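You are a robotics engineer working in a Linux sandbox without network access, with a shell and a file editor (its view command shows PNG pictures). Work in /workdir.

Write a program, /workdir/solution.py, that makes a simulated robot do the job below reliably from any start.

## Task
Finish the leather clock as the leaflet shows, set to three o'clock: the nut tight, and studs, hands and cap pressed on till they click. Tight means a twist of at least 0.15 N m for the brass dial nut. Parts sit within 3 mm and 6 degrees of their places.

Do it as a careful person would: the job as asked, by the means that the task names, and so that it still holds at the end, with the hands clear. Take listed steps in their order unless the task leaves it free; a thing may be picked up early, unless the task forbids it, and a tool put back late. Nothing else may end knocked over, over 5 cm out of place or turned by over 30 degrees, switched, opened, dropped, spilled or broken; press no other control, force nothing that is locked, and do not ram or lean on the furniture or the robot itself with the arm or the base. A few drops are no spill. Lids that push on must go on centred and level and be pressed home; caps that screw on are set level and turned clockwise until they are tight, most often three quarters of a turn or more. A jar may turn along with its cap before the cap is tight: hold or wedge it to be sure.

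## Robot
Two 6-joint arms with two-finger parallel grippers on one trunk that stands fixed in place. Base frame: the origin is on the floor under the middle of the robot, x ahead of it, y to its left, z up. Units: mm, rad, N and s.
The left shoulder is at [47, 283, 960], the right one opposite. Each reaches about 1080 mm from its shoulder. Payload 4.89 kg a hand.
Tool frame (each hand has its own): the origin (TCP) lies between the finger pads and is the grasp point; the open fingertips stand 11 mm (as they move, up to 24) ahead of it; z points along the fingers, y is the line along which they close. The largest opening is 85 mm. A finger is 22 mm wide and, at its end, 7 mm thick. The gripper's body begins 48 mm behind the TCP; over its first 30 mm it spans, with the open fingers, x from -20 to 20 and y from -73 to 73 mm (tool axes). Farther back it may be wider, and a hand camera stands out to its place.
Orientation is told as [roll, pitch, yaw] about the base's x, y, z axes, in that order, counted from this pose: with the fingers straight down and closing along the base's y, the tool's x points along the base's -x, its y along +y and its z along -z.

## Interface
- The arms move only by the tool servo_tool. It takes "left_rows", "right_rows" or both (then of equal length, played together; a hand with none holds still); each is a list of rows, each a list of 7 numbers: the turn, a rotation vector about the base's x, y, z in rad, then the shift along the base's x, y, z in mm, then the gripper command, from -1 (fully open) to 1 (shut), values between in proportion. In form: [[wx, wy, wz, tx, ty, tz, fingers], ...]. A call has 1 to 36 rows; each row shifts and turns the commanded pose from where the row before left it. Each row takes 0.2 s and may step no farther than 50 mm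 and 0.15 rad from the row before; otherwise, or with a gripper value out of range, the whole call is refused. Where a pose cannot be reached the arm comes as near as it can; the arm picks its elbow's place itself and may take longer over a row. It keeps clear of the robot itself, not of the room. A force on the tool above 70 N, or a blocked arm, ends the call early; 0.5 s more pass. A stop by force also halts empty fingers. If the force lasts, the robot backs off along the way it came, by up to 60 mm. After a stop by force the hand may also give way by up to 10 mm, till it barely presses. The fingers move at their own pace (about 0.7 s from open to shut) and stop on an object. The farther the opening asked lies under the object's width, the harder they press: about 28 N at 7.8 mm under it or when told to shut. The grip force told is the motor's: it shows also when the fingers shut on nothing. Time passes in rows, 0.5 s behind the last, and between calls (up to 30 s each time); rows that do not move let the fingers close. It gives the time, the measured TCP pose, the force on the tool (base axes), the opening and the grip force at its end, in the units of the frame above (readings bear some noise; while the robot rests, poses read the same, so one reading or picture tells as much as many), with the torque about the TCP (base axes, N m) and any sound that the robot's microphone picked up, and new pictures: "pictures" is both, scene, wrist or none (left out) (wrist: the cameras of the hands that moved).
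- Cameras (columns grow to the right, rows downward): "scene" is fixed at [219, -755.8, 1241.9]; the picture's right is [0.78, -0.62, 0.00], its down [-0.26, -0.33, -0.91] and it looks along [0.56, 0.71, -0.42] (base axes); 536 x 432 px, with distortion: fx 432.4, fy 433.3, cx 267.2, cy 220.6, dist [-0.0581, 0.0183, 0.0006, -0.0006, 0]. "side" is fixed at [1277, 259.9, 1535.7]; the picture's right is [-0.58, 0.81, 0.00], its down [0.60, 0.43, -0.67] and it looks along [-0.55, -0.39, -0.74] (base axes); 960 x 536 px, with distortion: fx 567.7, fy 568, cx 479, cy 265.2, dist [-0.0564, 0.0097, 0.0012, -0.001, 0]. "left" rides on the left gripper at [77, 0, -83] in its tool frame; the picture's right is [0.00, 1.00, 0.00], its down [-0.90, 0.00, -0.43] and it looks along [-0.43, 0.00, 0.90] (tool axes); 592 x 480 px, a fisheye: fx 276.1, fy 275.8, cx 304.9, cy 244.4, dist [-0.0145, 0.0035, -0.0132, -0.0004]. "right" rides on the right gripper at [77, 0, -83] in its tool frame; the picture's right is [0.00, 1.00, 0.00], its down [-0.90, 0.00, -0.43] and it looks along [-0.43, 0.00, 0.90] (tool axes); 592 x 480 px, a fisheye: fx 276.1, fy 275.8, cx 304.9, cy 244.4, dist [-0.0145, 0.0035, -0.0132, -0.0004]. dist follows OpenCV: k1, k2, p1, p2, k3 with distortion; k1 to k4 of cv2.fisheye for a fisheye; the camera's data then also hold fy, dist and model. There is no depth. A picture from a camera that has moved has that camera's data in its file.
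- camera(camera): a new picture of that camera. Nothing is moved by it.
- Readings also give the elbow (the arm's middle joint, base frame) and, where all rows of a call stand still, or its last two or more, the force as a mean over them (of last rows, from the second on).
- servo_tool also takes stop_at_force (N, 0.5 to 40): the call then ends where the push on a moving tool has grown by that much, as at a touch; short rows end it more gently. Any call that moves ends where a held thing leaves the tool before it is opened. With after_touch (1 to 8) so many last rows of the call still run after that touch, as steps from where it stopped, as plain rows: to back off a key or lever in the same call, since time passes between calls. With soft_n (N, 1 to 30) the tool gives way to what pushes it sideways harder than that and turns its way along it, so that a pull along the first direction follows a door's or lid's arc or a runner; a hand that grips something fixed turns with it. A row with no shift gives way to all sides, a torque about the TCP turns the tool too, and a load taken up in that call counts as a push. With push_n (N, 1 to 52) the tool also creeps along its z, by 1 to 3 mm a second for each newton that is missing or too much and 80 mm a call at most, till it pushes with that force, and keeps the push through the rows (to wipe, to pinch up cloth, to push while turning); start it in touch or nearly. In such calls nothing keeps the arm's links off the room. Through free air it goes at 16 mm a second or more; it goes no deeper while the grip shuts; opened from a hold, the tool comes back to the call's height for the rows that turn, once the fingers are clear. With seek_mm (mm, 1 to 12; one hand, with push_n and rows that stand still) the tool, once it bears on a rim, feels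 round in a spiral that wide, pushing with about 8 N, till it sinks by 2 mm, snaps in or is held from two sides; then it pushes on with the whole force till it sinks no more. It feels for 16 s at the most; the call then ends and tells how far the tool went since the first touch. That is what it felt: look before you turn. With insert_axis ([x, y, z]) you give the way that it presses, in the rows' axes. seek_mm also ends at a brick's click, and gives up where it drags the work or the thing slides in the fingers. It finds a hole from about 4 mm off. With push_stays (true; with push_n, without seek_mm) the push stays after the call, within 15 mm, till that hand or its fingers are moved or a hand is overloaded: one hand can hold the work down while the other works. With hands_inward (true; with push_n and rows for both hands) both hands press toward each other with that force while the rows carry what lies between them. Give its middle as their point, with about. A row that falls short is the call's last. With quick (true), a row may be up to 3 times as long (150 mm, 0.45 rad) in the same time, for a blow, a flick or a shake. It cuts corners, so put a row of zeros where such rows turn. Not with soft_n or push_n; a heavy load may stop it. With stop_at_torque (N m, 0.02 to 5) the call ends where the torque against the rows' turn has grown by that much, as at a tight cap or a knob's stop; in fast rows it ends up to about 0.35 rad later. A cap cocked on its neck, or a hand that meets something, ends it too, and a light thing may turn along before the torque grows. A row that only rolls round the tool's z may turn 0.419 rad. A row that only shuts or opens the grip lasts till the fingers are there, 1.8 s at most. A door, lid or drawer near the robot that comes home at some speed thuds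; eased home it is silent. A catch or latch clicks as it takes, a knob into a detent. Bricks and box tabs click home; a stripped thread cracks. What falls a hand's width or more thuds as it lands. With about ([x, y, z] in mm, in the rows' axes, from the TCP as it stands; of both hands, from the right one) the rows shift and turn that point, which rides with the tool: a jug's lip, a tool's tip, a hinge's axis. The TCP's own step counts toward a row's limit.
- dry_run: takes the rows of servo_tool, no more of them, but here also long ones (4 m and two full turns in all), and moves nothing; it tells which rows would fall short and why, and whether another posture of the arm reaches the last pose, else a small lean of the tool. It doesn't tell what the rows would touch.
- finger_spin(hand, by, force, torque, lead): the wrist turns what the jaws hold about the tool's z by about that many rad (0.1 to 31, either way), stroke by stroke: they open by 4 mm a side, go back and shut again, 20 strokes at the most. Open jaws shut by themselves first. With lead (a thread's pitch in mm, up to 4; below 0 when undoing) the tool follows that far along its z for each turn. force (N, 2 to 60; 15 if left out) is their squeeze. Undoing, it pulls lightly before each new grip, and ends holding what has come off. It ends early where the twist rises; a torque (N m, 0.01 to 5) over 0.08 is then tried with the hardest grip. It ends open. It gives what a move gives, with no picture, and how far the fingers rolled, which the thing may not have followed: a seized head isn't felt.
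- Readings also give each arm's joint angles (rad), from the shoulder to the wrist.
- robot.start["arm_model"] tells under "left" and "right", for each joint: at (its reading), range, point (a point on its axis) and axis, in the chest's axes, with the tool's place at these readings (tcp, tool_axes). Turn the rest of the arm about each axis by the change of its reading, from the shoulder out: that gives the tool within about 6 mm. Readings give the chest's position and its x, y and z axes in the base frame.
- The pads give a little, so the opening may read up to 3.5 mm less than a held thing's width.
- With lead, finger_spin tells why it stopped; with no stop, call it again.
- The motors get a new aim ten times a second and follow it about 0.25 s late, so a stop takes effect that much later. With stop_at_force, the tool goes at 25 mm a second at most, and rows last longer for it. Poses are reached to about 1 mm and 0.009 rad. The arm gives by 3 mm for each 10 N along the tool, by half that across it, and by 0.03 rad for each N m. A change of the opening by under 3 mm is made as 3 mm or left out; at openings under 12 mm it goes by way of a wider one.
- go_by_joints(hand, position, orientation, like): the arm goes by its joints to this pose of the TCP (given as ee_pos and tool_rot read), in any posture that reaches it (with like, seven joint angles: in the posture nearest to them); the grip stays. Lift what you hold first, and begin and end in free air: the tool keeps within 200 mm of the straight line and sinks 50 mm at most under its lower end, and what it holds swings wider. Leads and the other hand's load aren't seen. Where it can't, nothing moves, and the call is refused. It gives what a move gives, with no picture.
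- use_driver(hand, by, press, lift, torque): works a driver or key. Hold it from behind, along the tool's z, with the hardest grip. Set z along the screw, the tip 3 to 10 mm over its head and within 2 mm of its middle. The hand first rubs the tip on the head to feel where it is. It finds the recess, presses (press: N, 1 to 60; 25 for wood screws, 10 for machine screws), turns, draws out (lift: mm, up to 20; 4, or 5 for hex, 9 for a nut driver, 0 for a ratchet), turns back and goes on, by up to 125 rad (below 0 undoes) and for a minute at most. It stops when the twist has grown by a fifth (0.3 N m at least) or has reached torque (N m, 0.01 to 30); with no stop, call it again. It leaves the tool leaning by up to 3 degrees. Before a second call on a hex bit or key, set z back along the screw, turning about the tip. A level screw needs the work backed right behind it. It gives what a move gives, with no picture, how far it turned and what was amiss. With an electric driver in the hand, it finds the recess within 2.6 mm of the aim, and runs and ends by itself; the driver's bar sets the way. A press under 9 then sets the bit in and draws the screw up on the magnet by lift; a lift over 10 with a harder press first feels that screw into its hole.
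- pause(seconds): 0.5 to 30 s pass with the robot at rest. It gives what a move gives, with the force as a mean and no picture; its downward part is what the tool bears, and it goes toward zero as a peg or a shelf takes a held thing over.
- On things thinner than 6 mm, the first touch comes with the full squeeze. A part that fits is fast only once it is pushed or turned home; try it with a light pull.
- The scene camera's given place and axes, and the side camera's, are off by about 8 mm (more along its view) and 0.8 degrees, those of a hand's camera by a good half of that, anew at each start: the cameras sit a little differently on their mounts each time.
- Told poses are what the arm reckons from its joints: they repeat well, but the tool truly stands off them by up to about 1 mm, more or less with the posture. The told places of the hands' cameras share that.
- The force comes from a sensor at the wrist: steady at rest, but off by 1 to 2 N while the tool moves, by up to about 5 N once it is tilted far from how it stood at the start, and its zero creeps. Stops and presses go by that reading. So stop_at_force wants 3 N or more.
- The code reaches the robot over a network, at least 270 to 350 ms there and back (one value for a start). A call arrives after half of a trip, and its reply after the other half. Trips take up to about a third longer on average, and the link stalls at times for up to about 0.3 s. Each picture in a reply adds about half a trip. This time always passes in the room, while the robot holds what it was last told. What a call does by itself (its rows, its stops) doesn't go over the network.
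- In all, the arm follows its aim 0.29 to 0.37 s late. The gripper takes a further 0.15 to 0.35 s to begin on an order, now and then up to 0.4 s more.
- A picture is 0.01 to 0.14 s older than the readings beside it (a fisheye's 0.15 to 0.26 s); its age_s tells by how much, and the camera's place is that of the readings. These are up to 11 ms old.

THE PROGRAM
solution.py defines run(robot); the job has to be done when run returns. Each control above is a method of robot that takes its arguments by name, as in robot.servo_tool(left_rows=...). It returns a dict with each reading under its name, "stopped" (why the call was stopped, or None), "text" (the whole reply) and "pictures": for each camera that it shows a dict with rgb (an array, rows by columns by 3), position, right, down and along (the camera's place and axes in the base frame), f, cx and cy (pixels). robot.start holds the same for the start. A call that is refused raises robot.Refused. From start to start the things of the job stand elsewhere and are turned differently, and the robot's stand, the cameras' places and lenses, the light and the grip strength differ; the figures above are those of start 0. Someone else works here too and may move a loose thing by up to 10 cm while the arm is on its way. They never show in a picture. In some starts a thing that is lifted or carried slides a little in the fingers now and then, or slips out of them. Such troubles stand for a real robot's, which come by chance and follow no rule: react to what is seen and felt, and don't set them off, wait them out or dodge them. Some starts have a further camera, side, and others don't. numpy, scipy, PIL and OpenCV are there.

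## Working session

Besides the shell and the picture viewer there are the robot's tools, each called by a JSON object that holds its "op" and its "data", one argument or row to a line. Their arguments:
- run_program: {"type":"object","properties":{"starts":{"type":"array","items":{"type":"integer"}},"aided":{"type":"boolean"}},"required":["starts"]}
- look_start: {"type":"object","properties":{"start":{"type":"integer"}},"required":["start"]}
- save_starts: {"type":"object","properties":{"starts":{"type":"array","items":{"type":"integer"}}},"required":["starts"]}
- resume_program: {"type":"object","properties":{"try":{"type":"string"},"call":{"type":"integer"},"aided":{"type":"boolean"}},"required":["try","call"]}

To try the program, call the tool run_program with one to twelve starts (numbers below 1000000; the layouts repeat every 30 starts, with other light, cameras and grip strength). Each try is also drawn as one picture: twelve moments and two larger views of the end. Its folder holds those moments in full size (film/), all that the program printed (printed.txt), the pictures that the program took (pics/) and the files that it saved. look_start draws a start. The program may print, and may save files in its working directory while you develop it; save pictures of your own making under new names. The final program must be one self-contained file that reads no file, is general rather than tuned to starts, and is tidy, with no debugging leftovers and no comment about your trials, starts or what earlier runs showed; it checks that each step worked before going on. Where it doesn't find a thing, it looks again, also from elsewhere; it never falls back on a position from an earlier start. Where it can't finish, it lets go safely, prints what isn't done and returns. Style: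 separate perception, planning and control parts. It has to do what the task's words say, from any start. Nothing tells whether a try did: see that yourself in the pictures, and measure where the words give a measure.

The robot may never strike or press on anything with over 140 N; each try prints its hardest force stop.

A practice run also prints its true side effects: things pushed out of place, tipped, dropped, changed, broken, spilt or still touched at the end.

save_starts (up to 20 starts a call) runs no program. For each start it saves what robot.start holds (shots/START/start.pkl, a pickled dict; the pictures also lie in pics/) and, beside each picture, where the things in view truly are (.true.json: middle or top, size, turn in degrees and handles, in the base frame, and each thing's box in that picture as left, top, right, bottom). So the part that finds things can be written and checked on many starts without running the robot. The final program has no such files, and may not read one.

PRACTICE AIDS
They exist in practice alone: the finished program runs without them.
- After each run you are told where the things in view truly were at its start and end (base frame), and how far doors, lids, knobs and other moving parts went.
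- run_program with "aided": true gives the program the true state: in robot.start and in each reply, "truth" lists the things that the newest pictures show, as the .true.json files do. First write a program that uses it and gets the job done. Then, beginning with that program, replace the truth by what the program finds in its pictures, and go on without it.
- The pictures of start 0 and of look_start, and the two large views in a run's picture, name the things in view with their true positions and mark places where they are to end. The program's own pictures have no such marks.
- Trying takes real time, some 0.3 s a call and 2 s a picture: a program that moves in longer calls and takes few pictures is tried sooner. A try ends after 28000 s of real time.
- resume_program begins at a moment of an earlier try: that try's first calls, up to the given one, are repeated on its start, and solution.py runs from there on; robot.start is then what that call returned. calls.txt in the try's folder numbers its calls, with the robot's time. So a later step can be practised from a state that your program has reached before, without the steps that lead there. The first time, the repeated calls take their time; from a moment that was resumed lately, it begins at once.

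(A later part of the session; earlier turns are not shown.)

```bash
cd /workdir && cat src/c2_parts.py
```

```text
def attitudes(tilt, bearings, spins=(0,), span=360):
    return [about(2, np.radians(b)) @ about(1, np.radians(tilt)) @ about(2, np.radians(spin))
            for b in np.arange(bearings) * span / bearings for spin in spins]


class Shape:
    """A kind of part as points on its faces and edges. Its origin is the middle of the face that seats, z points up."""

    def __init__(self, name, count, profile, guesses, rests, wall, square=False, blade=None, step=1.3):
        self.name, self.count, self.square, self.blade, self.step = name, count, square, blade, step
        self.guesses, self.rests, self.wall = np.array(guesses), np.radians(rests), wall
        self.radius = max(r for r, _, _ in profile)
        self.top, self.pin = max(z for _, z, _ in profile), -min(z for _, z, _ in profile)
        self.face_rows, self.edge_rows = [], []
        self.add_body(np.array(profile, float))
        if blade:
            self.add_blade(np.array(blade, float))
        faces, edges = np.vstack(self.face_rows).astype(np.float32), np.vstack(self.edge_rows).astype(np.float32)
        self.points, self.normals, self.areas, self.material = faces[:, :3], faces[:, 3:6], faces[:, 6], faces[:, 7].astype(int)
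        self.marks, self.tangents, self.sides = np.vstack([self.points, edges[:, :3]]), edges[:, 3:6], (edges[:, 6:9], edges[:, 9:])
        self.creased = (self.sides[0] * self.sides[1]).sum(1) < 0.88
        self.middle = np.array([0, 0, self.top / 2])
        self.reach = np.linalg.norm(self.points - self.middle, axis=1).max()

    def shares(self, length, scale=1.0):
        count = int(np.ceil(length / self.step / scale))
        return (np.arange(count)[:, None] + 0.5) / max(count, 1)

    def add_edge(self, first, last, one_side, other_side):
        shares = self.shares(np.linalg.norm(last - first), 1.6)
        rest = np.r_[(last - first) / max(len(shares), 1), one_side, other_side]
        self.edge_rows.append(np.c_[first + shares * (last - first), np.tile(rest, (len(shares), 1))])

    def add_body(self, profile):
        slopes = unit(np.diff(profile[:, :2], axis=0))
        for i, (first, second) in enumerate(zip(profile, profile[1:])):
            sides = 4 if self.square and second[2] == BLACK else 8 if first[0] < 3 and second[0] < 3 else 16
            half = np.tan(np.pi / sides)
            length = np.linalg.norm((second - first)[:2])
            for angle in np.arange(sides) * 2 * np.pi / sides:
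                out, across = heading(angle), heading(angle + np.pi / 2)
                normal, beside, before = (slopes[k, 0] * UP - slopes[k, 1] * heading(a)
                                          for k, a in ((i, angle), (i, angle + 2 * np.pi / sides), (i - 1, angle)))
                self.add_edge(*(r * (out + half * across) + z * UP for r, z, _ in (first, second)), normal, beside)
                self.add_edge(*(first[0] * (out + k * across) + first[1] * UP for k in (-half, half)), normal, before)
                for r, z, _ in first + self.shares(length) * (second - first):
                    along = (2 * self.shares(2 * r * half) - 1) * half
                    normals = normal + (sides > 4) * -slopes[i, 1] * along * across
                    area = 2 * r * half * length / len(along) / len(self.shares(length))
                    self.face_rows.append(np.c_[r * (out + along * across) + z * UP, unit(normals), np.full((len(along), 2), (area, second[2]))])

    def add_blade(self, outline):
        for x in np.arange(self.radius + self.step / 2, outline[-1, 0], self.step):
            half = np.interp(x, *outline.T)
            ys = (2 * self.shares(2 * half)[:, 0] - 1) * half
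            self.face_rows += [[[x, y, z, 0, 0, up, 2 * half / len(ys) * self.step, BLACK]] for y in ys for z, up in ((1.5, 1), (0, -1))]
        for first, second in zip(outline, outline[1:]):
            for side in (-1, 1):
                self.add_edge(*(np.array([x, side * y, 0.75]) for x, y in (first, second)), UP, -UP)


def ring_profile(inner, outer, height, material):
    return [(r, z, material) for r, z in ((inner, height), (outer, height), (outer, 0), (inner, 0), (inner, height))]


def hand_shape(name, hub, hole, blade):
    guesses = attitudes(0, 72) + attitudes(180, 72)
    guesses += [about(2, b) @ R for b in np.radians(np.arange(0, 360, 6)) for R in about(1, np.array([0.4, -0.35, -0.7]))]
    return Shape(name, 1, ring_profile(hole, hub, 8, BLACK), guesses, [0], (0, 8), blade=blade)


def ring_shape(name, hole, radius, height, material, step):
    return Shape(name, 1, ring_profile(hole, radius, height, material), attitudes(0, 1) + attitudes(25, 8), [0],
                 (0, height), step=step)


PIN = [(2.4, -6.8, SILVER), (1.25, -8, SILVER), (0, -8, SILVER)]
TURQUOISE = Shape(
    "turquoise stud", 1,
    [(0, 13.5, TEAL), (3.5, 13.1, TEAL), (7, 11.3, TEAL), (9.3, 8.5, TEAL), (11, 8.2, SILVER), (11, 0, SILVER), (2.4, 0, SILVER)] + PIN,
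    attitudes(0, 1) + attitudes(40, 12) + attitudes(90, 16) + attitudes(147, 12) + attitudes(180, 1), [0, 39.4, 90], (0, 8.2))
PYRAMID = Shape(
    "pyramid stud", 3, [(0, 13, BLACK), (9, 8, BLACK), (9, 0, BLACK), (2.4, 0, BLACK)] + PIN,
    attitudes(0, 8, span=90) + attitudes(20, 8, (0, 30, 60)) + attitudes(46, 24, (0, 45)) + attitudes(90, 24) + attitudes(151, 24),
    [0, 45.9, 90], (0, 8), square=True)
ROUND = Shape(
    "round stud", 8, [(0, 12, SILVER), (3, 12, SILVER), (6.4, 11.1, SILVER), (8, 9.3, SILVER), (8, 0, SILVER), (2.4, 0, SILVER)] + PIN,
    attitudes(0, 1) + attitudes(50, 16) + attitudes(90, 24) + attitudes(130, 16) + attitudes(166, 6), [90, 0, 49.8], (0, 9.3), step=1.1)
ROSETTE = ring_shape("rosette", 5.3, 26.2, 8, RED, 2.2)
NUT = ring_shape("nut", 5, 13.5, 9, BRASS, 1.5)
HOUR_HAND = hand_shape("hour hand", 8.5, 3.5, [(9, 2), (31, 2), (39, 6.2), (54, 0)])
MINUTE_HAND = hand_shape("minute hand", 7.5, 2.5, [(8, 2), (46, 2), (54, 6), (72, 0)])
CAP = Shape("cap", 1, [(0, 12, BRASS), (3, 11.5, BRASS), (5.3, 10, BRASS), (6.5, 7.5, BRASS), (6.5, 0, BRASS), (1.4, 0, BRASS)],
            attitudes(0, 1) + attitudes(90, 16) + attitudes(150, 8), [0, 90], (0, 7.5), step=1.0)
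SHAPES = (TURQUOISE, PYRAMID, ROUND, ROSETTE, NUT, HOUR_HAND, MINUTE_HAND, CAP)


class Part:
    def __init__(self, shape, pose, score=0.0, fill=1.0, trust=0.0):
        self.shape, self.pose, self.score, self.fill, self.merit, self.trust = shape, pose, score, fill, score, trust

    @property
    def middle(self):
        return self.pose.apply(self.shape.middle)

    @property
    def points(self):
        return self.pose.apply(self.shape.points)

    @property
    def tilt(self):
        return np.arccos(np.clip(self.pose.R[2, 2], -1, 1))


def edge_field(rgb):
    """The direction of the edges as a doubled angle, so that both senses agree; longest on an edge's crest."""
    light = blur(np.log(rgb + 20), 0.8)
    slope = np.gradient(light, axis=0) + 1j * np.gradient(light, axis=1)
    doubled = -(slope ** 2).mean(-1)
    doubled /= cv2.dilate(np.abs(doubled).astype(np.float32), disc(3)) + EDGE_FLOOR ** 2
    return np.dstack([doubled.real, doubled.imag])


EDGE_FLOOR, EDGE_WORTH, PIN_WORTH, USUAL_BONUS = 0.03, 2.0, 2.0, 0.08


class Fitter:
    """Fits a kind of part to what several pictures show around one place."""
    CELL = 0.75

    def __init__(self, shape, place, views, scene, others=(), leeway=9.0):
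        self.shape, self.shifts = shape, int(leeway / (2 * self.CELL))
        self.floor, self.support = scene.floor, scene.support
        self.half = int(1.15 * shape.reach / (2 * self.CELL)) + 5
        size = 2 * (2 * (self.half + self.shifts) + 1)
        steps = (np.arange(size) - (size - 1) / 2) * self.CELL
        self.place = np.array(place, float)
        grid = level_grid(place[0] + steps, place[1] + steps, place[2])
        materials, layer = np.unique(shape.material, return_inverse=True)
        self.layer = np.r_[layer, np.full(len(shape.tangents), len(materials))]
        self.corner, self.crops, self.strange = grid[0, 0], [], []
        for view in views:
            looks, seen = view.sample(grid, scene.materials(view))
            trust = (seen & ~scene.screen.hides(grid, view.pose.p) & ~self.taken(others, view.pose.p, size)).astype(np.float32)[..., None]
            layers = [np.dstack([looks[..., m], np.ones_like(trust)]) for m in materials] + [edge_field(view.sample(grid)[0])]
            self.strange.append(np.minimum(looks[..., [SILVER, BRASS, RED, TEAL]].sum(-1) + ramp(looks[..., BLACK], 0.6, 1), 1) * trust[..., 0])
            self.crops.append((view.pose.p, np.array([blur(layer * trust, 0.7) for layer in layers])))

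    def taken(self, others, eye, size):
        """The cells of a crop that other parts fill."""
        mask = np.zeros((size, size), np.uint8)
        for other in others:
            rays = other.points - eye
            cells = np.round((eye + rays * (self.corner[2] - eye[2]) / rays[:, 2:] - self.corner)[:, :2] / self.CELL).astype(int)
            mask[tuple(cells[((cells >= 0) & (cells < size)).all(1)].T)] = 1
        return cv2.dilate(mask, disc(2)) > 0

    def outline(self, middles, axes, eye):
        """For poses: where each of the shape's marks falls in a crop, and what the two channels of its layer count there."""
        shape, axes = self.shape, axes.astype(np.float32)
        sight = unit(eye - middles).astype(np.float32)
        own = np.einsum("bi,bij->bj", sight, axes)
        facing = own @ shape.normals.T
        area = shape.areas * np.maximum(facing, 0) / sight[:, 2:]
        mirrored = 2 * facing * (axes[:, 2] @ shape.normals.T) - sight[:, 2:]
        shows = np.where(shape.material == SILVER, ramp(mirrored, -0.35, 0.45), np.float32(1))
        one, other = (own @ side.T > 0 for side in shape.sides)
        along = axes @ shape.tangents.T
        x, y = (along[:, i] - along[:, 2] * (sight[:, i] / sight[:, 2])[:, None] for i in (0, 1))
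        worth = EDGE_WORTH * np.where(shape.creased, one | other, one ^ other) / (np.hypot(x, y) + np.float32(1e-6))
        weights = np.array([np.c_[2 * area * shows, worth * (x * x - y * y)], np.c_[-area * shows * shows, worth * 2 * x * y]])
        if shape.pin:
            below = shape.marks[:, 2] < 0
            x, y, z = shape.marks[below].T
            x, y = (c - z * (own[:, i] / (own[:, 2] + np.float32(1e-6)))[:, None] for i, c in enumerate((x, y)))
            clear = ramp((np.maximum(np.abs(x), np.abs(y)) if shape.square else np.hypot(x, y)) - shape.radius, -0.5, 0.5)
            in_front = (own[:, 2:] < 0) * np.where(shape.square, PIN_WORTH, np.nonzero(below)[0] >= len(shape.points))
            weights[..., below] *= PIN_WORTH * clear + in_front * (1 - clear)
        rays = axes @ (shape.marks - shape.middle).T.astype(np.float32) + (middles - eye)[..., None].astype(np.float32)
        cells = rays[:, :2] * (np.float32(self.corner[2] - eye[2]) / rays[:, 2:]) + (eye - self.corner)[:2, None].astype(np.float32)
        return cells / np.float32(self.CELL), weights

    def scores(self, middles, axes):
        """The area that each pose explains less the area that speaks against it, and the area that is in sight."""
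        gain, in_sight, faces = 0.0, 0.0, len(self.shape.points)
        for eye, layers in self.crops:
            cells, weights = self.outline(middles, axes, eye)
            size = layers.shape[1]
            rows = np.clip(cells[:, 0], 0, size - 1) + (self.layer * size).astype(np.float32)
            found = cv2.remap(layers.reshape(-1, size, 2), np.ascontiguousarray(cells[:, 1]), rows, cv2.INTER_LINEAR)
            second = weights[1] * found[..., 1]
            gain, in_sight = gain + (weights[0] * found[..., 0] + second).sum(1), in_sight - second[:, :faces].sum(1)
        return gain / len(self.crops), in_sight / len(self.crops)

    def crowding(self, part):
        """The share of the band around a fit that is not bare bench either."""
        shares = []
        for (eye, _), strange in zip(self.crops, self.strange):
            own = self.taken([part], eye, len(strange)).astype(np.uint8)
            band = cv2.dilate(own, disc(6)) > cv2.dilate(own, disc(1))
            shares.append(strange[band].sum() / (band.sum() + 1))
        return np.mean(shares)

    def unrest(self, middles, axes):
        """How far poses float above the bench or sink into it."""
        points = (self.shape.points[::3] - self.shape.middle) @ np.swapaxes(axes, 1, 2) + middles[:, None]
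        return (np.maximum((self.floor.at(points) - points[..., 2]).max(1) + 0.1, 0)
                + np.maximum((points[..., 2] - self.support.at(points)).min(1) - 0.5, 0))

    def resting(self, axes, level):
        return level + 0.2 - (axes[:, 2] @ (self.shape.points - self.shape.middle).T).min(1)

    def first_guesses(self, levels, count):
        """The best of the usual attitudes, each at its best shift."""
        axes = np.concatenate([self.shape.guesses] * len(levels))
        middles = np.tile(self.place, (len(axes), 1))
        middles[:, 2] = self.resting(axes, np.repeat(levels, len(self.shape.guesses)))
        width, total = 2 * self.half + 1, 0.0
        for eye, layers in self.crops:
            cells, weights = self.outline(middles, axes, eye)
            cells = np.clip(np.round((cells - 0.5) / 2).astype(np.int32) - self.shifts, 0, width - 1)
            bins = ((np.arange(len(axes))[:, None] * len(layers) + self.layer) * width + cells[:, 0]) * width + cells[:, 1]
            coarse = np.array([cv2.resize(layer, None, fx=0.5, fy=0.5, interpolation=cv2.INTER_AREA) for layer in layers])
            for channel in (0, 1):
                templates = np.bincount(bins.ravel(), weights[channel].ravel(), len(axes) * len(layers) * width ** 2).astype(np.float32)
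                windows = sliding_window_view(coarse[..., channel], (2 * self.shifts + 1,) * 2, (1, 2))
                total = total + templates.reshape(len(axes), -1) @ windows.reshape(len(layers) * width ** 2, -1)
        shifts = np.stack(np.unravel_index(total.argmax(1), (2 * self.shifts + 1,) * 2), 1)
        middles[:, :2] += (shifts - self.shifts) * 2 * self.CELL
        order = np.argsort(np.minimum(self.unrest(middles, axes), 4) * 2 - total.max(1) / len(self.crops))
        chosen = [order[np.abs(axes[order, 2, 2] - np.cos(self.shape.rests[0])).round(2).argmin()]]
        for i in order[:12 * count]:
            if len(chosen) < count and all(np.abs(axes[i] - axes[j])[:, 0 if self.shape.blade else 2].max() > 0.4 for j in chosen):
                chosen.append(i)
        return [(middles[i], axes[i]) for i in chosen]

    def refine(self, middle, axes, spread, rounds=9):
        """Improves a pose by sampling around it; the spread is for its place (mm) and its turns about the room's axes."""
        rng = np.random.default_rng(0)
        spread = np.array(spread, float) * np.r_[1, 1, 1, np.full(3, 1 / self.shape.reach)]
        ranks = np.log(10.5 / np.arange(1, 11))
        for _ in range(rounds):
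            steps = rng.normal(size=(20, 6)) * spread
            steps = np.vstack([steps, -steps])
            middles, turned = middle + steps[:, :3], turn(steps[:, 3:]) @ axes
            best = steps[np.argsort(1.5 * self.unrest(middles, turned) ** 2 - self.scores(middles, turned)[0])[:10]]
            step = ranks @ best / ranks.sum()
            middle, axes = middle + step[:3], turn(step[3:]) @ axes
            spread = 0.5 * spread + 0.45 * np.sqrt(ranks @ best ** 2 / ranks.sum())
        gain, most = self.scores(middle[None], axes[None])
        score = gain[0] - 1.5 * self.unrest(middle[None], axes[None])[0] ** 2
        return Part(self.shape, Pose(middle - axes @ self.shape.middle, axes), score, score / (most[0] + 10))

    def settled(self, part):
        """The same fit in the nearest attitude that rests on flat ground, where that explains the pictures as well."""
        tilt = self.shape.rests[np.abs(self.shape.rests - part.tilt).argmin()]
        if abs(tilt - part.tilt) > 0.3:
            return part
        axis = part.pose.R[:, 2]
        axes = turn(unit(np.cross(UP, axis)) * (tilt - part.tilt)) @ part.pose.R
        if self.shape.square and tilt > 0:
            axes = axes @ about(2, wrap(bearing(axes[2]), np.pi / 2))
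        lowest = part.points[part.points[:, 2].argmin()]
        height = self.resting(axes[None], self.support.at(lowest))[0]
        steady = self.refine(np.r_[part.middle[:2], height], axes, (0.7, 0.7, 0, 0, 0, 1.5), 7)
        flat = np.ptp(self.support.at(part.points)) < 1
        return steady if steady.score > (0.8 if flat else 0.93) * part.score else part

    def fit(self, tries=3, expected=None):
        near = self.floor.at(self.place + level_grid(range(-9, 10, 3), range(-9, 10, 3), 0))
        levels = [level for level in np.unique(near) if abs(level + 8 - self.place[2]) < 14] or [self.place[2] - 8]
        parts = [self.refine(middle, axes, (1, 1, 1, 2.5, 2.5, 2)) for middle, axes in self.first_guesses(levels, tries)]
        usual = self.shape.rests[0]
        part = self.settled(max(parts, key=lambda part: part.score * (1 + USUAL_BONUS * (abs(part.tilt - usual) < 0.25))))
        if expected:
            likely = self.settled(self.refine(np.r_[part.middle[:2], expected.middle[2]] if overlap(part, expected) else expected.middle,
                                              expected.pose.R, (1.5, 1.5, 0.3, 1, 1, 2)))
            part = likely if likely.score * (1 + expected.trust) > part.score else part
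        part.merit = part.score * np.clip(part.fill / 0.7, 0, 1) * ramp(self.crowding(part), 0.65, 0.15)
        return part


def best_views(views, place, relief, count):
    """The views that show a place most steeply and closely."""
    patch = place + level_grid((-8, 0, 8), (-8, 0, 8), 0)
    worth = [np.mean(view.sample(patch)[1] & ~relief.hides(patch, view.pose.p)) / np.linalg.norm(view.pose.p - place) ** 2
             for view in views]
    return [views[i] for i in np.argsort(worth)[::-1][:count] if worth[i] > 0]


def look_alikes(shape, looks, cell):
    """Cells where something of this kind may lie, the likeliest first."""
    own = looks[..., np.unique(shape.material[shape.points[:, 2] >= 0])].max(-1)
    own = blur(own - 0.6 * looks[..., SILVER] * (BLACK in shape.material), 0.55 * shape.radius / cell)
    peaks = np.argwhere((own >= cv2.dilate(own, disc(8 / cell))) & (own > 0.15))
    return peaks[np.argsort(-own[tuple(peaks.T)])]


def assign(fits, wanted):
    """The fits that together explain most, one to a place and no more of a kind than is wanted."""
    fits = sorted((part for part in fits if part.merit > 8), key=lambda part: -part.merit)
    slots = [shape for shape, count in wanted.items() for _ in range(count)]
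    sites, table = [], np.zeros((len(fits), len(slots)))
    choice = {}
    for part in fits:
        site = next((i for i, first in enumerate(sites) if overlap(part, first)), len(sites))
        sites += [part] * (site == len(sites))
        for slot, shape in enumerate(slots):
            if shape is part.shape and not table[site, slot]:
                table[site, slot], choice[site, slot] = part.merit, part
    return [choice[pair] for pair in zip(*linear_sum_assignment(table, maximize=True)) if pair in choice]


def overlap(part, other):
    return min(np.linalg.norm((a.points - b.middle)[:, :2], axis=1).min() / b.shape.radius for a, b in ((part, other), (other, part))) < 0.3


def find_parts(wanted, views, scene, known=(), margin=70.0):
    """Searches the mat and the table around it for so many parts of each kind."""
    cell, bench = 1.5, scene.bench
    grid = bench.pose.apply(level_grid(np.arange(-margin, MAT_DEPTH + margin, cell),
                                       np.arange(-MAT_HALF - margin, MAT_HALF + margin, cell), 0))
    grid[..., 2] = np.maximum(scene.floor.at(grid), bench.table) + 7
    looks, weight = mean_over(views, [scene.materials(view) for view in views], grid, relief=scene.screen)
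    taken = Relief(bench.sheets)
    for part in known:
        taken.add_points(part.points)
    looks *= (ramp(weight, 0, 0.2) * (taken.grown(2).at(grid) == 0))[..., None]

    def fitted(shape, place, others):
        chosen = best_views(views, place, scene.screen, 5)
        if not chosen:
            return Part(shape, Pose(place, np.eye(3)))
        part = Fitter(shape, place, chosen, scene, others, 6.0).fit(2)
        part.merit *= ramp(bench.beyond_mat(part.middle), 1.1 * margin, 0.4 * margin)
        return part

    places = [(shape, grid[tuple(peak)]) for shape, count in wanted.items() if count
              for peak in look_alikes(shape, looks, cell)[:shape.count + 8]]
    fits = [fitted(shape, place, known) for shape, place in places]
    found = assign(fits, wanted)
    for shape, place in places:
        near = [part for part in found if np.linalg.norm(part.points - place, axis=1).min() < shape.radius + 12
                and np.linalg.norm(part.middle - place) > part.shape.radius + 3]
        if near and not shape.blade:
            fits.append(fitted(shape, place, list(known) + near))
    return assign(fits, wanted)


def map_clutter(views, bench, parts, least_size):
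    """Heights of what stands around the mat and is none of the parts: low things beside it, leaning sheets behind it."""
    grid = level_grid(Relief.XS[::2], Relief.YS[::2], bench.table)
    strange = [np.minimum(bench.materials(view).sum(-1), 1) for view in views]
    (low, weight), (high, _) = (mean_over(views, strange, grid + rise * UP, 0.45) for rise in (3, 35))
    own = Relief(np.zeros_like(bench.ground.heights))
    for part in parts:
        own.add_points(part.points)
    outside = (bench.beyond_mat(grid) > 6) & (grid[..., 0] > bench.table_edge + 15) & (own.grown(4).at(grid) == 0)
    low, high = (((layer[..., 0] > 0.55) & outside).astype(np.uint8) for layer in (low, high))
    local = bench.pose.inverse().apply(grid)
    behind = local[..., 0] > MAT_DEPTH + 22
    things = cv2.morphologyEx(cv2.morphologyEx(low | high, cv2.MORPH_OPEN, disc(2)), cv2.MORPH_CLOSE, disc(2))
    things *= (local[..., 0] < MAT_DEPTH) | (np.abs(local[..., 1]) > MAT_HALF + 10)
    _, labels, stats, _ = cv2.connectedComponentsWithStats(cv2.morphologyEx(low * behind, cv2.MORPH_OPEN, disc(1)))
    sheets = (labels > 0) & (2 * stats[:, 2:4].max(1) > least_size)[labels] | behind & (weight < 0.02)
    depth = 2 * np.cumsum(np.maximum.accumulate(cv2.dilate(sheets.astype(np.uint8), np.ones((3, 9))), 0), 0).astype(np.float32)
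    depth = np.maximum(depth, cv2.dilate(depth * (depth > 40), np.ones((1, 35))))
    heights = things * (bench.table + 41), (depth > 0) * (bench.table + np.minimum(1.75 * depth + 4, 245))
    return [cv2.resize(layer.astype(np.float32), None, fx=2, fy=2, interpolation=cv2.INTER_NEAREST) for layer in heights]
```

```bash
cd /workdir && cat src/c3_dial.py src/d_hand.py
```

```text
FACE_RADIUS = 106.5


class Dial:
    def __init__(self, centre, noon):
        self.centre, self.noon = np.array(centre, float), noon
        self.fitted = []

    @property
    def pose(self):
        """Its face's middle, with x toward twelve o'clock."""
        return Pose(self.centre, about(2, self.noon))

    @property
    def parts(self):
        return [Part(shape, self.pose @ pose) for shape, pose in self.fitted]

    def draw(self, relief):
        relief.add_flat(self.centre + DIAL_RADIUS * CIRCLE)
        relief.add_flat(self.centre + 3 * CIRCLE + SHAFT_HEIGHT * UP)
        relief.add_flat(self.pose.apply(corners_of(TAB)))


def find_face(view, guess, leeway):
    """The middle of the dial's face, from the edge of its dark rim; None where too little of that shows."""
    steps = np.arange(-111 - leeway, 111 + leeway, 1.5)
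    grid = level_grid(guess[0] + steps, guess[1] + steps, guess[2])
    rgb, seen = view.sample(grid)
    slope = np.dstack(np.gradient(blur(np.log(rgb[..., 0] + 8), 1)))
    slope *= seen[..., None] / (np.linalg.norm(slope, axis=-1, keepdims=True) + 0.08)
    out = level_grid(np.arange(-73, 74), np.arange(-73, 74), 0)[..., :2] * 1.5
    ring = -unit(out) * (np.abs(np.linalg.norm(out, axis=-1, keepdims=True) - FACE_RADIUS) < 1.5)
    votes = cv2.matchTemplate(slope, ring.astype(np.float32), cv2.TM_CCORR)
    centre = grid[tuple(np.array(np.unravel_index(votes.argmax(), votes.shape)) + 73)]
    rays, across = heading(np.arange(180) * np.pi / 90), np.arange(-3.5, 3.6, 0.25)
    for _ in range(3):
        rgb, seen = view.sample(centre + rays[:, None] * (FACE_RADIUS + across)[:, None])
        inside, outside = rgb[:, :5, 0].mean(1), rgb[:, -5:, 0].mean(1)
        edge = 7.25 * (ramp(rgb[..., 0], outside[:, None], np.maximum(inside, outside + 1)[:, None]).mean(1) - 0.5)
        usable = seen.all(1) & (inside > 1.3 * outside + 5)
        terms, weights = np.c_[rays[:, :2], np.ones(len(rays))], usable * 1.0
        for _ in range(5):
            fit = np.linalg.solve(terms.T @ (terms * weights[:, None]) + np.diag([0.01, 0.01, 2]), terms.T @ (edge * weights))
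            weights = usable / (1 + ((edge - terms @ fit) / 0.3) ** 2) ** 2
        centre = centre + np.r_[fit[:2], 0]
    return centre if weights.sum() > 30 and abs(fit[2]) < 2.5 else None


def find_noon(views, dial, bench):
    """The bearing of twelve o'clock from the red tab, and from the turquoise stud once that is on; or None."""
    angles = np.radians(np.arange(360))
    drum = Relief(bench.ground.heights)
    drum.add_flat(dial.centre + (DIAL_RADIUS + 1) * CIRCLE)

    def around(material, height, inner, outer):
        grid = dial.centre + height * UP + np.arange(inner, outer)[:, None, None] * heading(angles)
        return mean_over(views, [bench.materials(view)[..., material] for view in views], grid, 0.3, drum)[0].mean((0, 2))

    marks = around(RED, TAB[4], 124, 136) - around(RED, TAB[4], 141, 150)
    if dial.fitted:
        marks += 2 * around(TEAL, 11, HOLE_CIRCLE - 5, HOLE_CIRCLE + 6)
    window = np.cos(np.clip(wrap(angles[:, None] - angles) / 0.1, -np.pi, np.pi))
    fit = np.where(window > 0, window, 0.3 * window * (window > -1)) @ marks
    return angles[fit.argmax()] if fit.max() > 1.5 else None


def true_noon(views, dial):
    """The dial's turn, bettered by where its holes and the studs in them show."""
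    sweep, errors = np.radians(np.arange(-13, 13.1, 0.25)), []
    studs = [part.pose.p for part in dial.parts]
    for hole in hole_places(dial.centre, dial.noon):
        height = 6.0 * any(np.linalg.norm(stud - hole) < 5 for stud in studs)
        grid = dial.centre + height * UP + (HOLE_CIRCLE + np.arange(-1.5, 2))[:, None, None] * heading(bearing(hole - dial.centre) + sweep)
        for rgb, seen in (view.sample(grid) for view in views):
            orange = (rgb[..., 0] - rgb[..., 2]).mean(0)
            weights = ramp(orange / max(np.percentile(orange, 85), 1), 0.55, 0.3)
            if seen.all() and weights.sum() > 4 and not weights[[0, -1]].any():
                errors.append(np.average(sweep, weights=weights))
    return dial.noon + (np.median(errors) if len(errors) > 1 else 0)


def find_hole(view, guess):
    """Where an empty hole shows near its reckoned place; that place itself where it doesn't."""
    spots = view.on_level(dark_spots(view), guess[2])
    near = spots[np.linalg.norm(spots - guess, axis=1) < 3]
    return near[0] if len(near) else guess


def turn_error(shape, home, views, scene):
    """By how much a clock hand on the shaft is turned from where it should point."""
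    angles, middle = np.radians(np.arange(-180, 180, 0.5)), home.apply(shape.middle)
    others = [part for part in scene.dial.parts if part.shape.blade and part.shape is not shape]
    gains, _ = Fitter(shape, middle, views, scene, others, 0).scores(np.tile(middle, (len(angles), 1)), about(2, angles) @ home.R)
    return angles[gains.argmax()]


class Scene:
    """All that is known of the work place."""

    def __init__(self, bench, dial):
        self.bench, self.dial, self.loose = bench, dial, []
        self.redraw()

    def redraw(self):
        self.ground = Relief(self.bench.ground.heights)
        self.dial.draw(self.ground)
        self.floor, self.support = self.ground.grown(-2), self.ground.grown(2)
        for hole in np.vstack([self.bench.pose.apply(BOARD_HOLES), hole_places(self.dial.centre - 9 * UP, self.dial.noon)]):
            self.floor.heights[self.floor.cells(hole + level_grid(range(-4, 5), range(-4, 5), 0))] = hole[2]
        self.screen = Relief(np.maximum(self.support.heights, self.bench.sheets))

    def materials(self, view):
        """The bench's reading of a picture, with the dial's orange face not taken for brass."""
        looks = self.bench.materials(view).copy()
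        face = (view.covered_by(self.dial.centre + DIAL_RADIUS * CIRCLE[::4] * 1.03) & view.clear) > 0
        if face.any():
            pink = chroma(blur(view.rgb, 0.7))[face, 1]
            looks[face, BRASS] *= ramp(pink - np.median(pink), -0.08, -0.2)
        return looks

    def others(self, part):
        return [other for other in self.loose + self.dial.parts if other is not part]

    def obstacles(self, but=None, blade=True):
        """Everything that the gripper must keep off, but for the body of one part."""
        relief = Relief(np.maximum.reduce([self.ground.heights, self.bench.clutter, self.bench.sheets]))
        for part in self.others(but):
            relief.add_points(part.points)
        if but and blade and but.shape.blade:
            relief.add_points(but.points[but.shape.points[:, 0] > but.shape.radius + 1])
        return relief


class Mishap(Exception):
    """Something went otherwise than planned; the work can go on after a fresh look."""


class Stuck(Exception):
    """The job can't be finished."""


class Hand:
    """One arm with its gripper and camera."""

    def __init__(self, robot, side):
        self.robot, self.side = robot, side
        self.reading = robot.start
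        self.aim = self.told
        self.opening, self.load = 85.0, None
        self.offset = np.zeros(3)
        self.mount, self.tint = Pose(np.zeros(3), np.eye(3)), (0, 0)
        self.clicks, self.stopped = 0, None

    def read(self, name):
        return np.array(self.reading[f"{self.side}_{name}"], float)

    @property
    def told(self):
        return Pose(self.read("ee_pos"), Rotation.from_euler("xyz", self.read("tool_rot")).as_matrix() @ DOWNWARD)

    @property
    def pose(self):
        """The tool's pose, in keeping with where its camera was last told to be."""
        return self.told.shifted(self.offset)

    @property
    def width(self):
        return float(self.read("width"))

    @property
    def force(self):
        return self.read("mean force" if f"{self.side}_mean force" in self.reading else "force")

    @property
    def points(self):
        """Points on the gripper and on what it holds, in tool axes."""
        return np.vstack([*gripper_points(round(max(self.width, self.opening)))] + ([self.load.points] if self.load else []))[::2]

    def note(self, reply):
        self.reading, self.stopped = reply, reply["stopped"]
        self.clicks += any(word in str(reply.get("heard")) for word in ("snap", "click"))

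    def play(self, steps, **options):
        """Sends steps (turn and shift) in as few calls as can be."""
        fingers = float(np.clip(1 - 2 * self.opening / 85, -1, 1))
        rows = [[float(v) for v in step] + [fingers] for step in steps]
        for first in range(0, len(rows), 36):
            self.note(self.robot.servo_tool(**{f"{self.side}_rows": rows[first:first + 36]}, **options))
            if self.stopped:
                self.aim = self.told
                break
        if self.load and self.opening == 0 and self.width < 4:
            raise Mishap(f"the {self.load.shape.name} has slipped out")

    def follow(self, poses, step=45.0, rest=0, **options):
        """Moves through poses; says whether it got to the end without a stop."""
        steps, before = [], self.force
        for pose in poses:
            pose = pose.shifted(-self.offset)
            move = np.r_[turn_between(self.aim.R, pose.R), pose.p - self.aim.p]
            count = int(max(1, np.ceil(np.linalg.norm(move[:3]) / 0.145), np.ceil(np.linalg.norm(move[3:]) / step)))
            steps += [move / count] * count
            self.aim = pose
        self.play(steps + [np.zeros(6)] * rest, **options)
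        told = self.told
        if np.linalg.norm(told.p - self.aim.p) < 1.5:
            self.aim = Pose(self.aim.p + 0.4 * (told.p - self.aim.p), turn(0.3 * turn_between(self.aim.R, told.R)) @ self.aim.R)
        elif not options or np.linalg.norm(self.force - before) < 2:
            self.aim = told
        return not self.stopped

    def settle(self, pose, tolerance=0.4, tries=2):
        """Works off what the arm falls short of a pose."""
        for _ in range(tries):
            error = pose.p - self.pose.p
            if np.linalg.norm(error) < tolerance:
                break
            self.follow([Pose(self.aim.p + self.offset + error, pose.R)], rest=1)

    def rise(self, height, step=45.0):
        self.follow([self.pose.shifted(height * UP)], step)

    def grip(self, opening):
        self.opening = opening
        self.play([np.zeros(6)])

    def let_go(self, play=4.0):
        self.load = None
        self.grip(min(self.width + 2 * play + 1, 85))

    def spin(self, **options):
        self.load = None
        self.note(self.robot.finger_spin(hand=self.side, **options))
        self.aim, self.opening = self.told, self.width

    def look(self):
        view = View(self.robot.camera(camera=self.side)["pictures"][self.side], self.width, self.mount, self.tint)
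        self.offset = view.tool.p - self.told.p
        return view


class Arms:
    """Moves the two hands through free air, one at a time."""
    PARK = {"right": Pose([430, -520, 1010], DOWNWARD), "left": Pose([430, 520, 1010], DOWNWARD)}

    def __init__(self, robot):
        self.hands = {side: Hand(robot, side) for side in SIDES}
        self.parked, self.active = set(), "right"
        self.keep_above(min(hand.pose.p[2] for hand in self.hands.values()) - 60, 1100)

    def keep_above(self, level, wall):
        """Until the bench is known: a level ceiling, and a slope that begins at some distance."""
        heights = level + np.clip(1.75 * (Relief.XS - wall), 0, 170)
        self.transit = self.viewing = Space(Relief(np.repeat(heights[:, None], len(Relief.YS), 1)))

    def keep_off(self, scene):
        """Ways and viewpoints stay high enough to clear the dial even where it has been moved unseen."""
        bench = scene.bench
        things = np.maximum(scene.obstacles().grown(8).heights + 10, (bench.ground.heights > 0) * (bench.level + 46))
        self.transit = Space(Relief(np.maximum(things, (bench.ground.heights > 0) * (bench.level + CEILING))))
        halo = Relief(things)
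        halo.add_flat(scene.dial.centre + 105 * CIRCLE + (SHAFT_HEIGHT + 6) * UP)
        self.viewing = Space(halo)

    def park(self, side):
        if side not in self.parked:
            self.cross(self.hands[side], self.PARK[side], False)
            self.parked.add(side)

    def cross(self, hand, goal, guarded):
        path = route(hand.side, hand.pose, goal, self.transit, hand.points)
        if not hand.follow(path + [goal] * (not guarded), 40 if hand.load else 45):
            raise Mishap(f"the {hand.side} arm was stopped on its way")
        if guarded and not hand.follow([goal], 5, 1, stop_at_force=10):
            raise Mishap(f"the {hand.side} hand met something")

    def travel(self, side, goal, guarded=True):
        for other in set(SIDES) - {side}:
            self.park(other)
        self.parked.discard(side)
        self.active = side
        self.cross(self.hands[side], goal, guarded)

    def view(self, side, eyes, target, eye_costs=0.0, spin=None):
        """A picture of the target from the best of the eyes, or None if the hand can get to none."""
        hand = self.hands[side]
        pose = viewpoint(side, hand.pose, np.reshape(eyes, (-1, 3)), eye_costs, np.array(target), self.viewing, spin)
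        if pose is None:
            return None
        hand.opening = hand.opening if hand.load else 85.0
        self.travel(side, pose, False)
        return hand.look()
```

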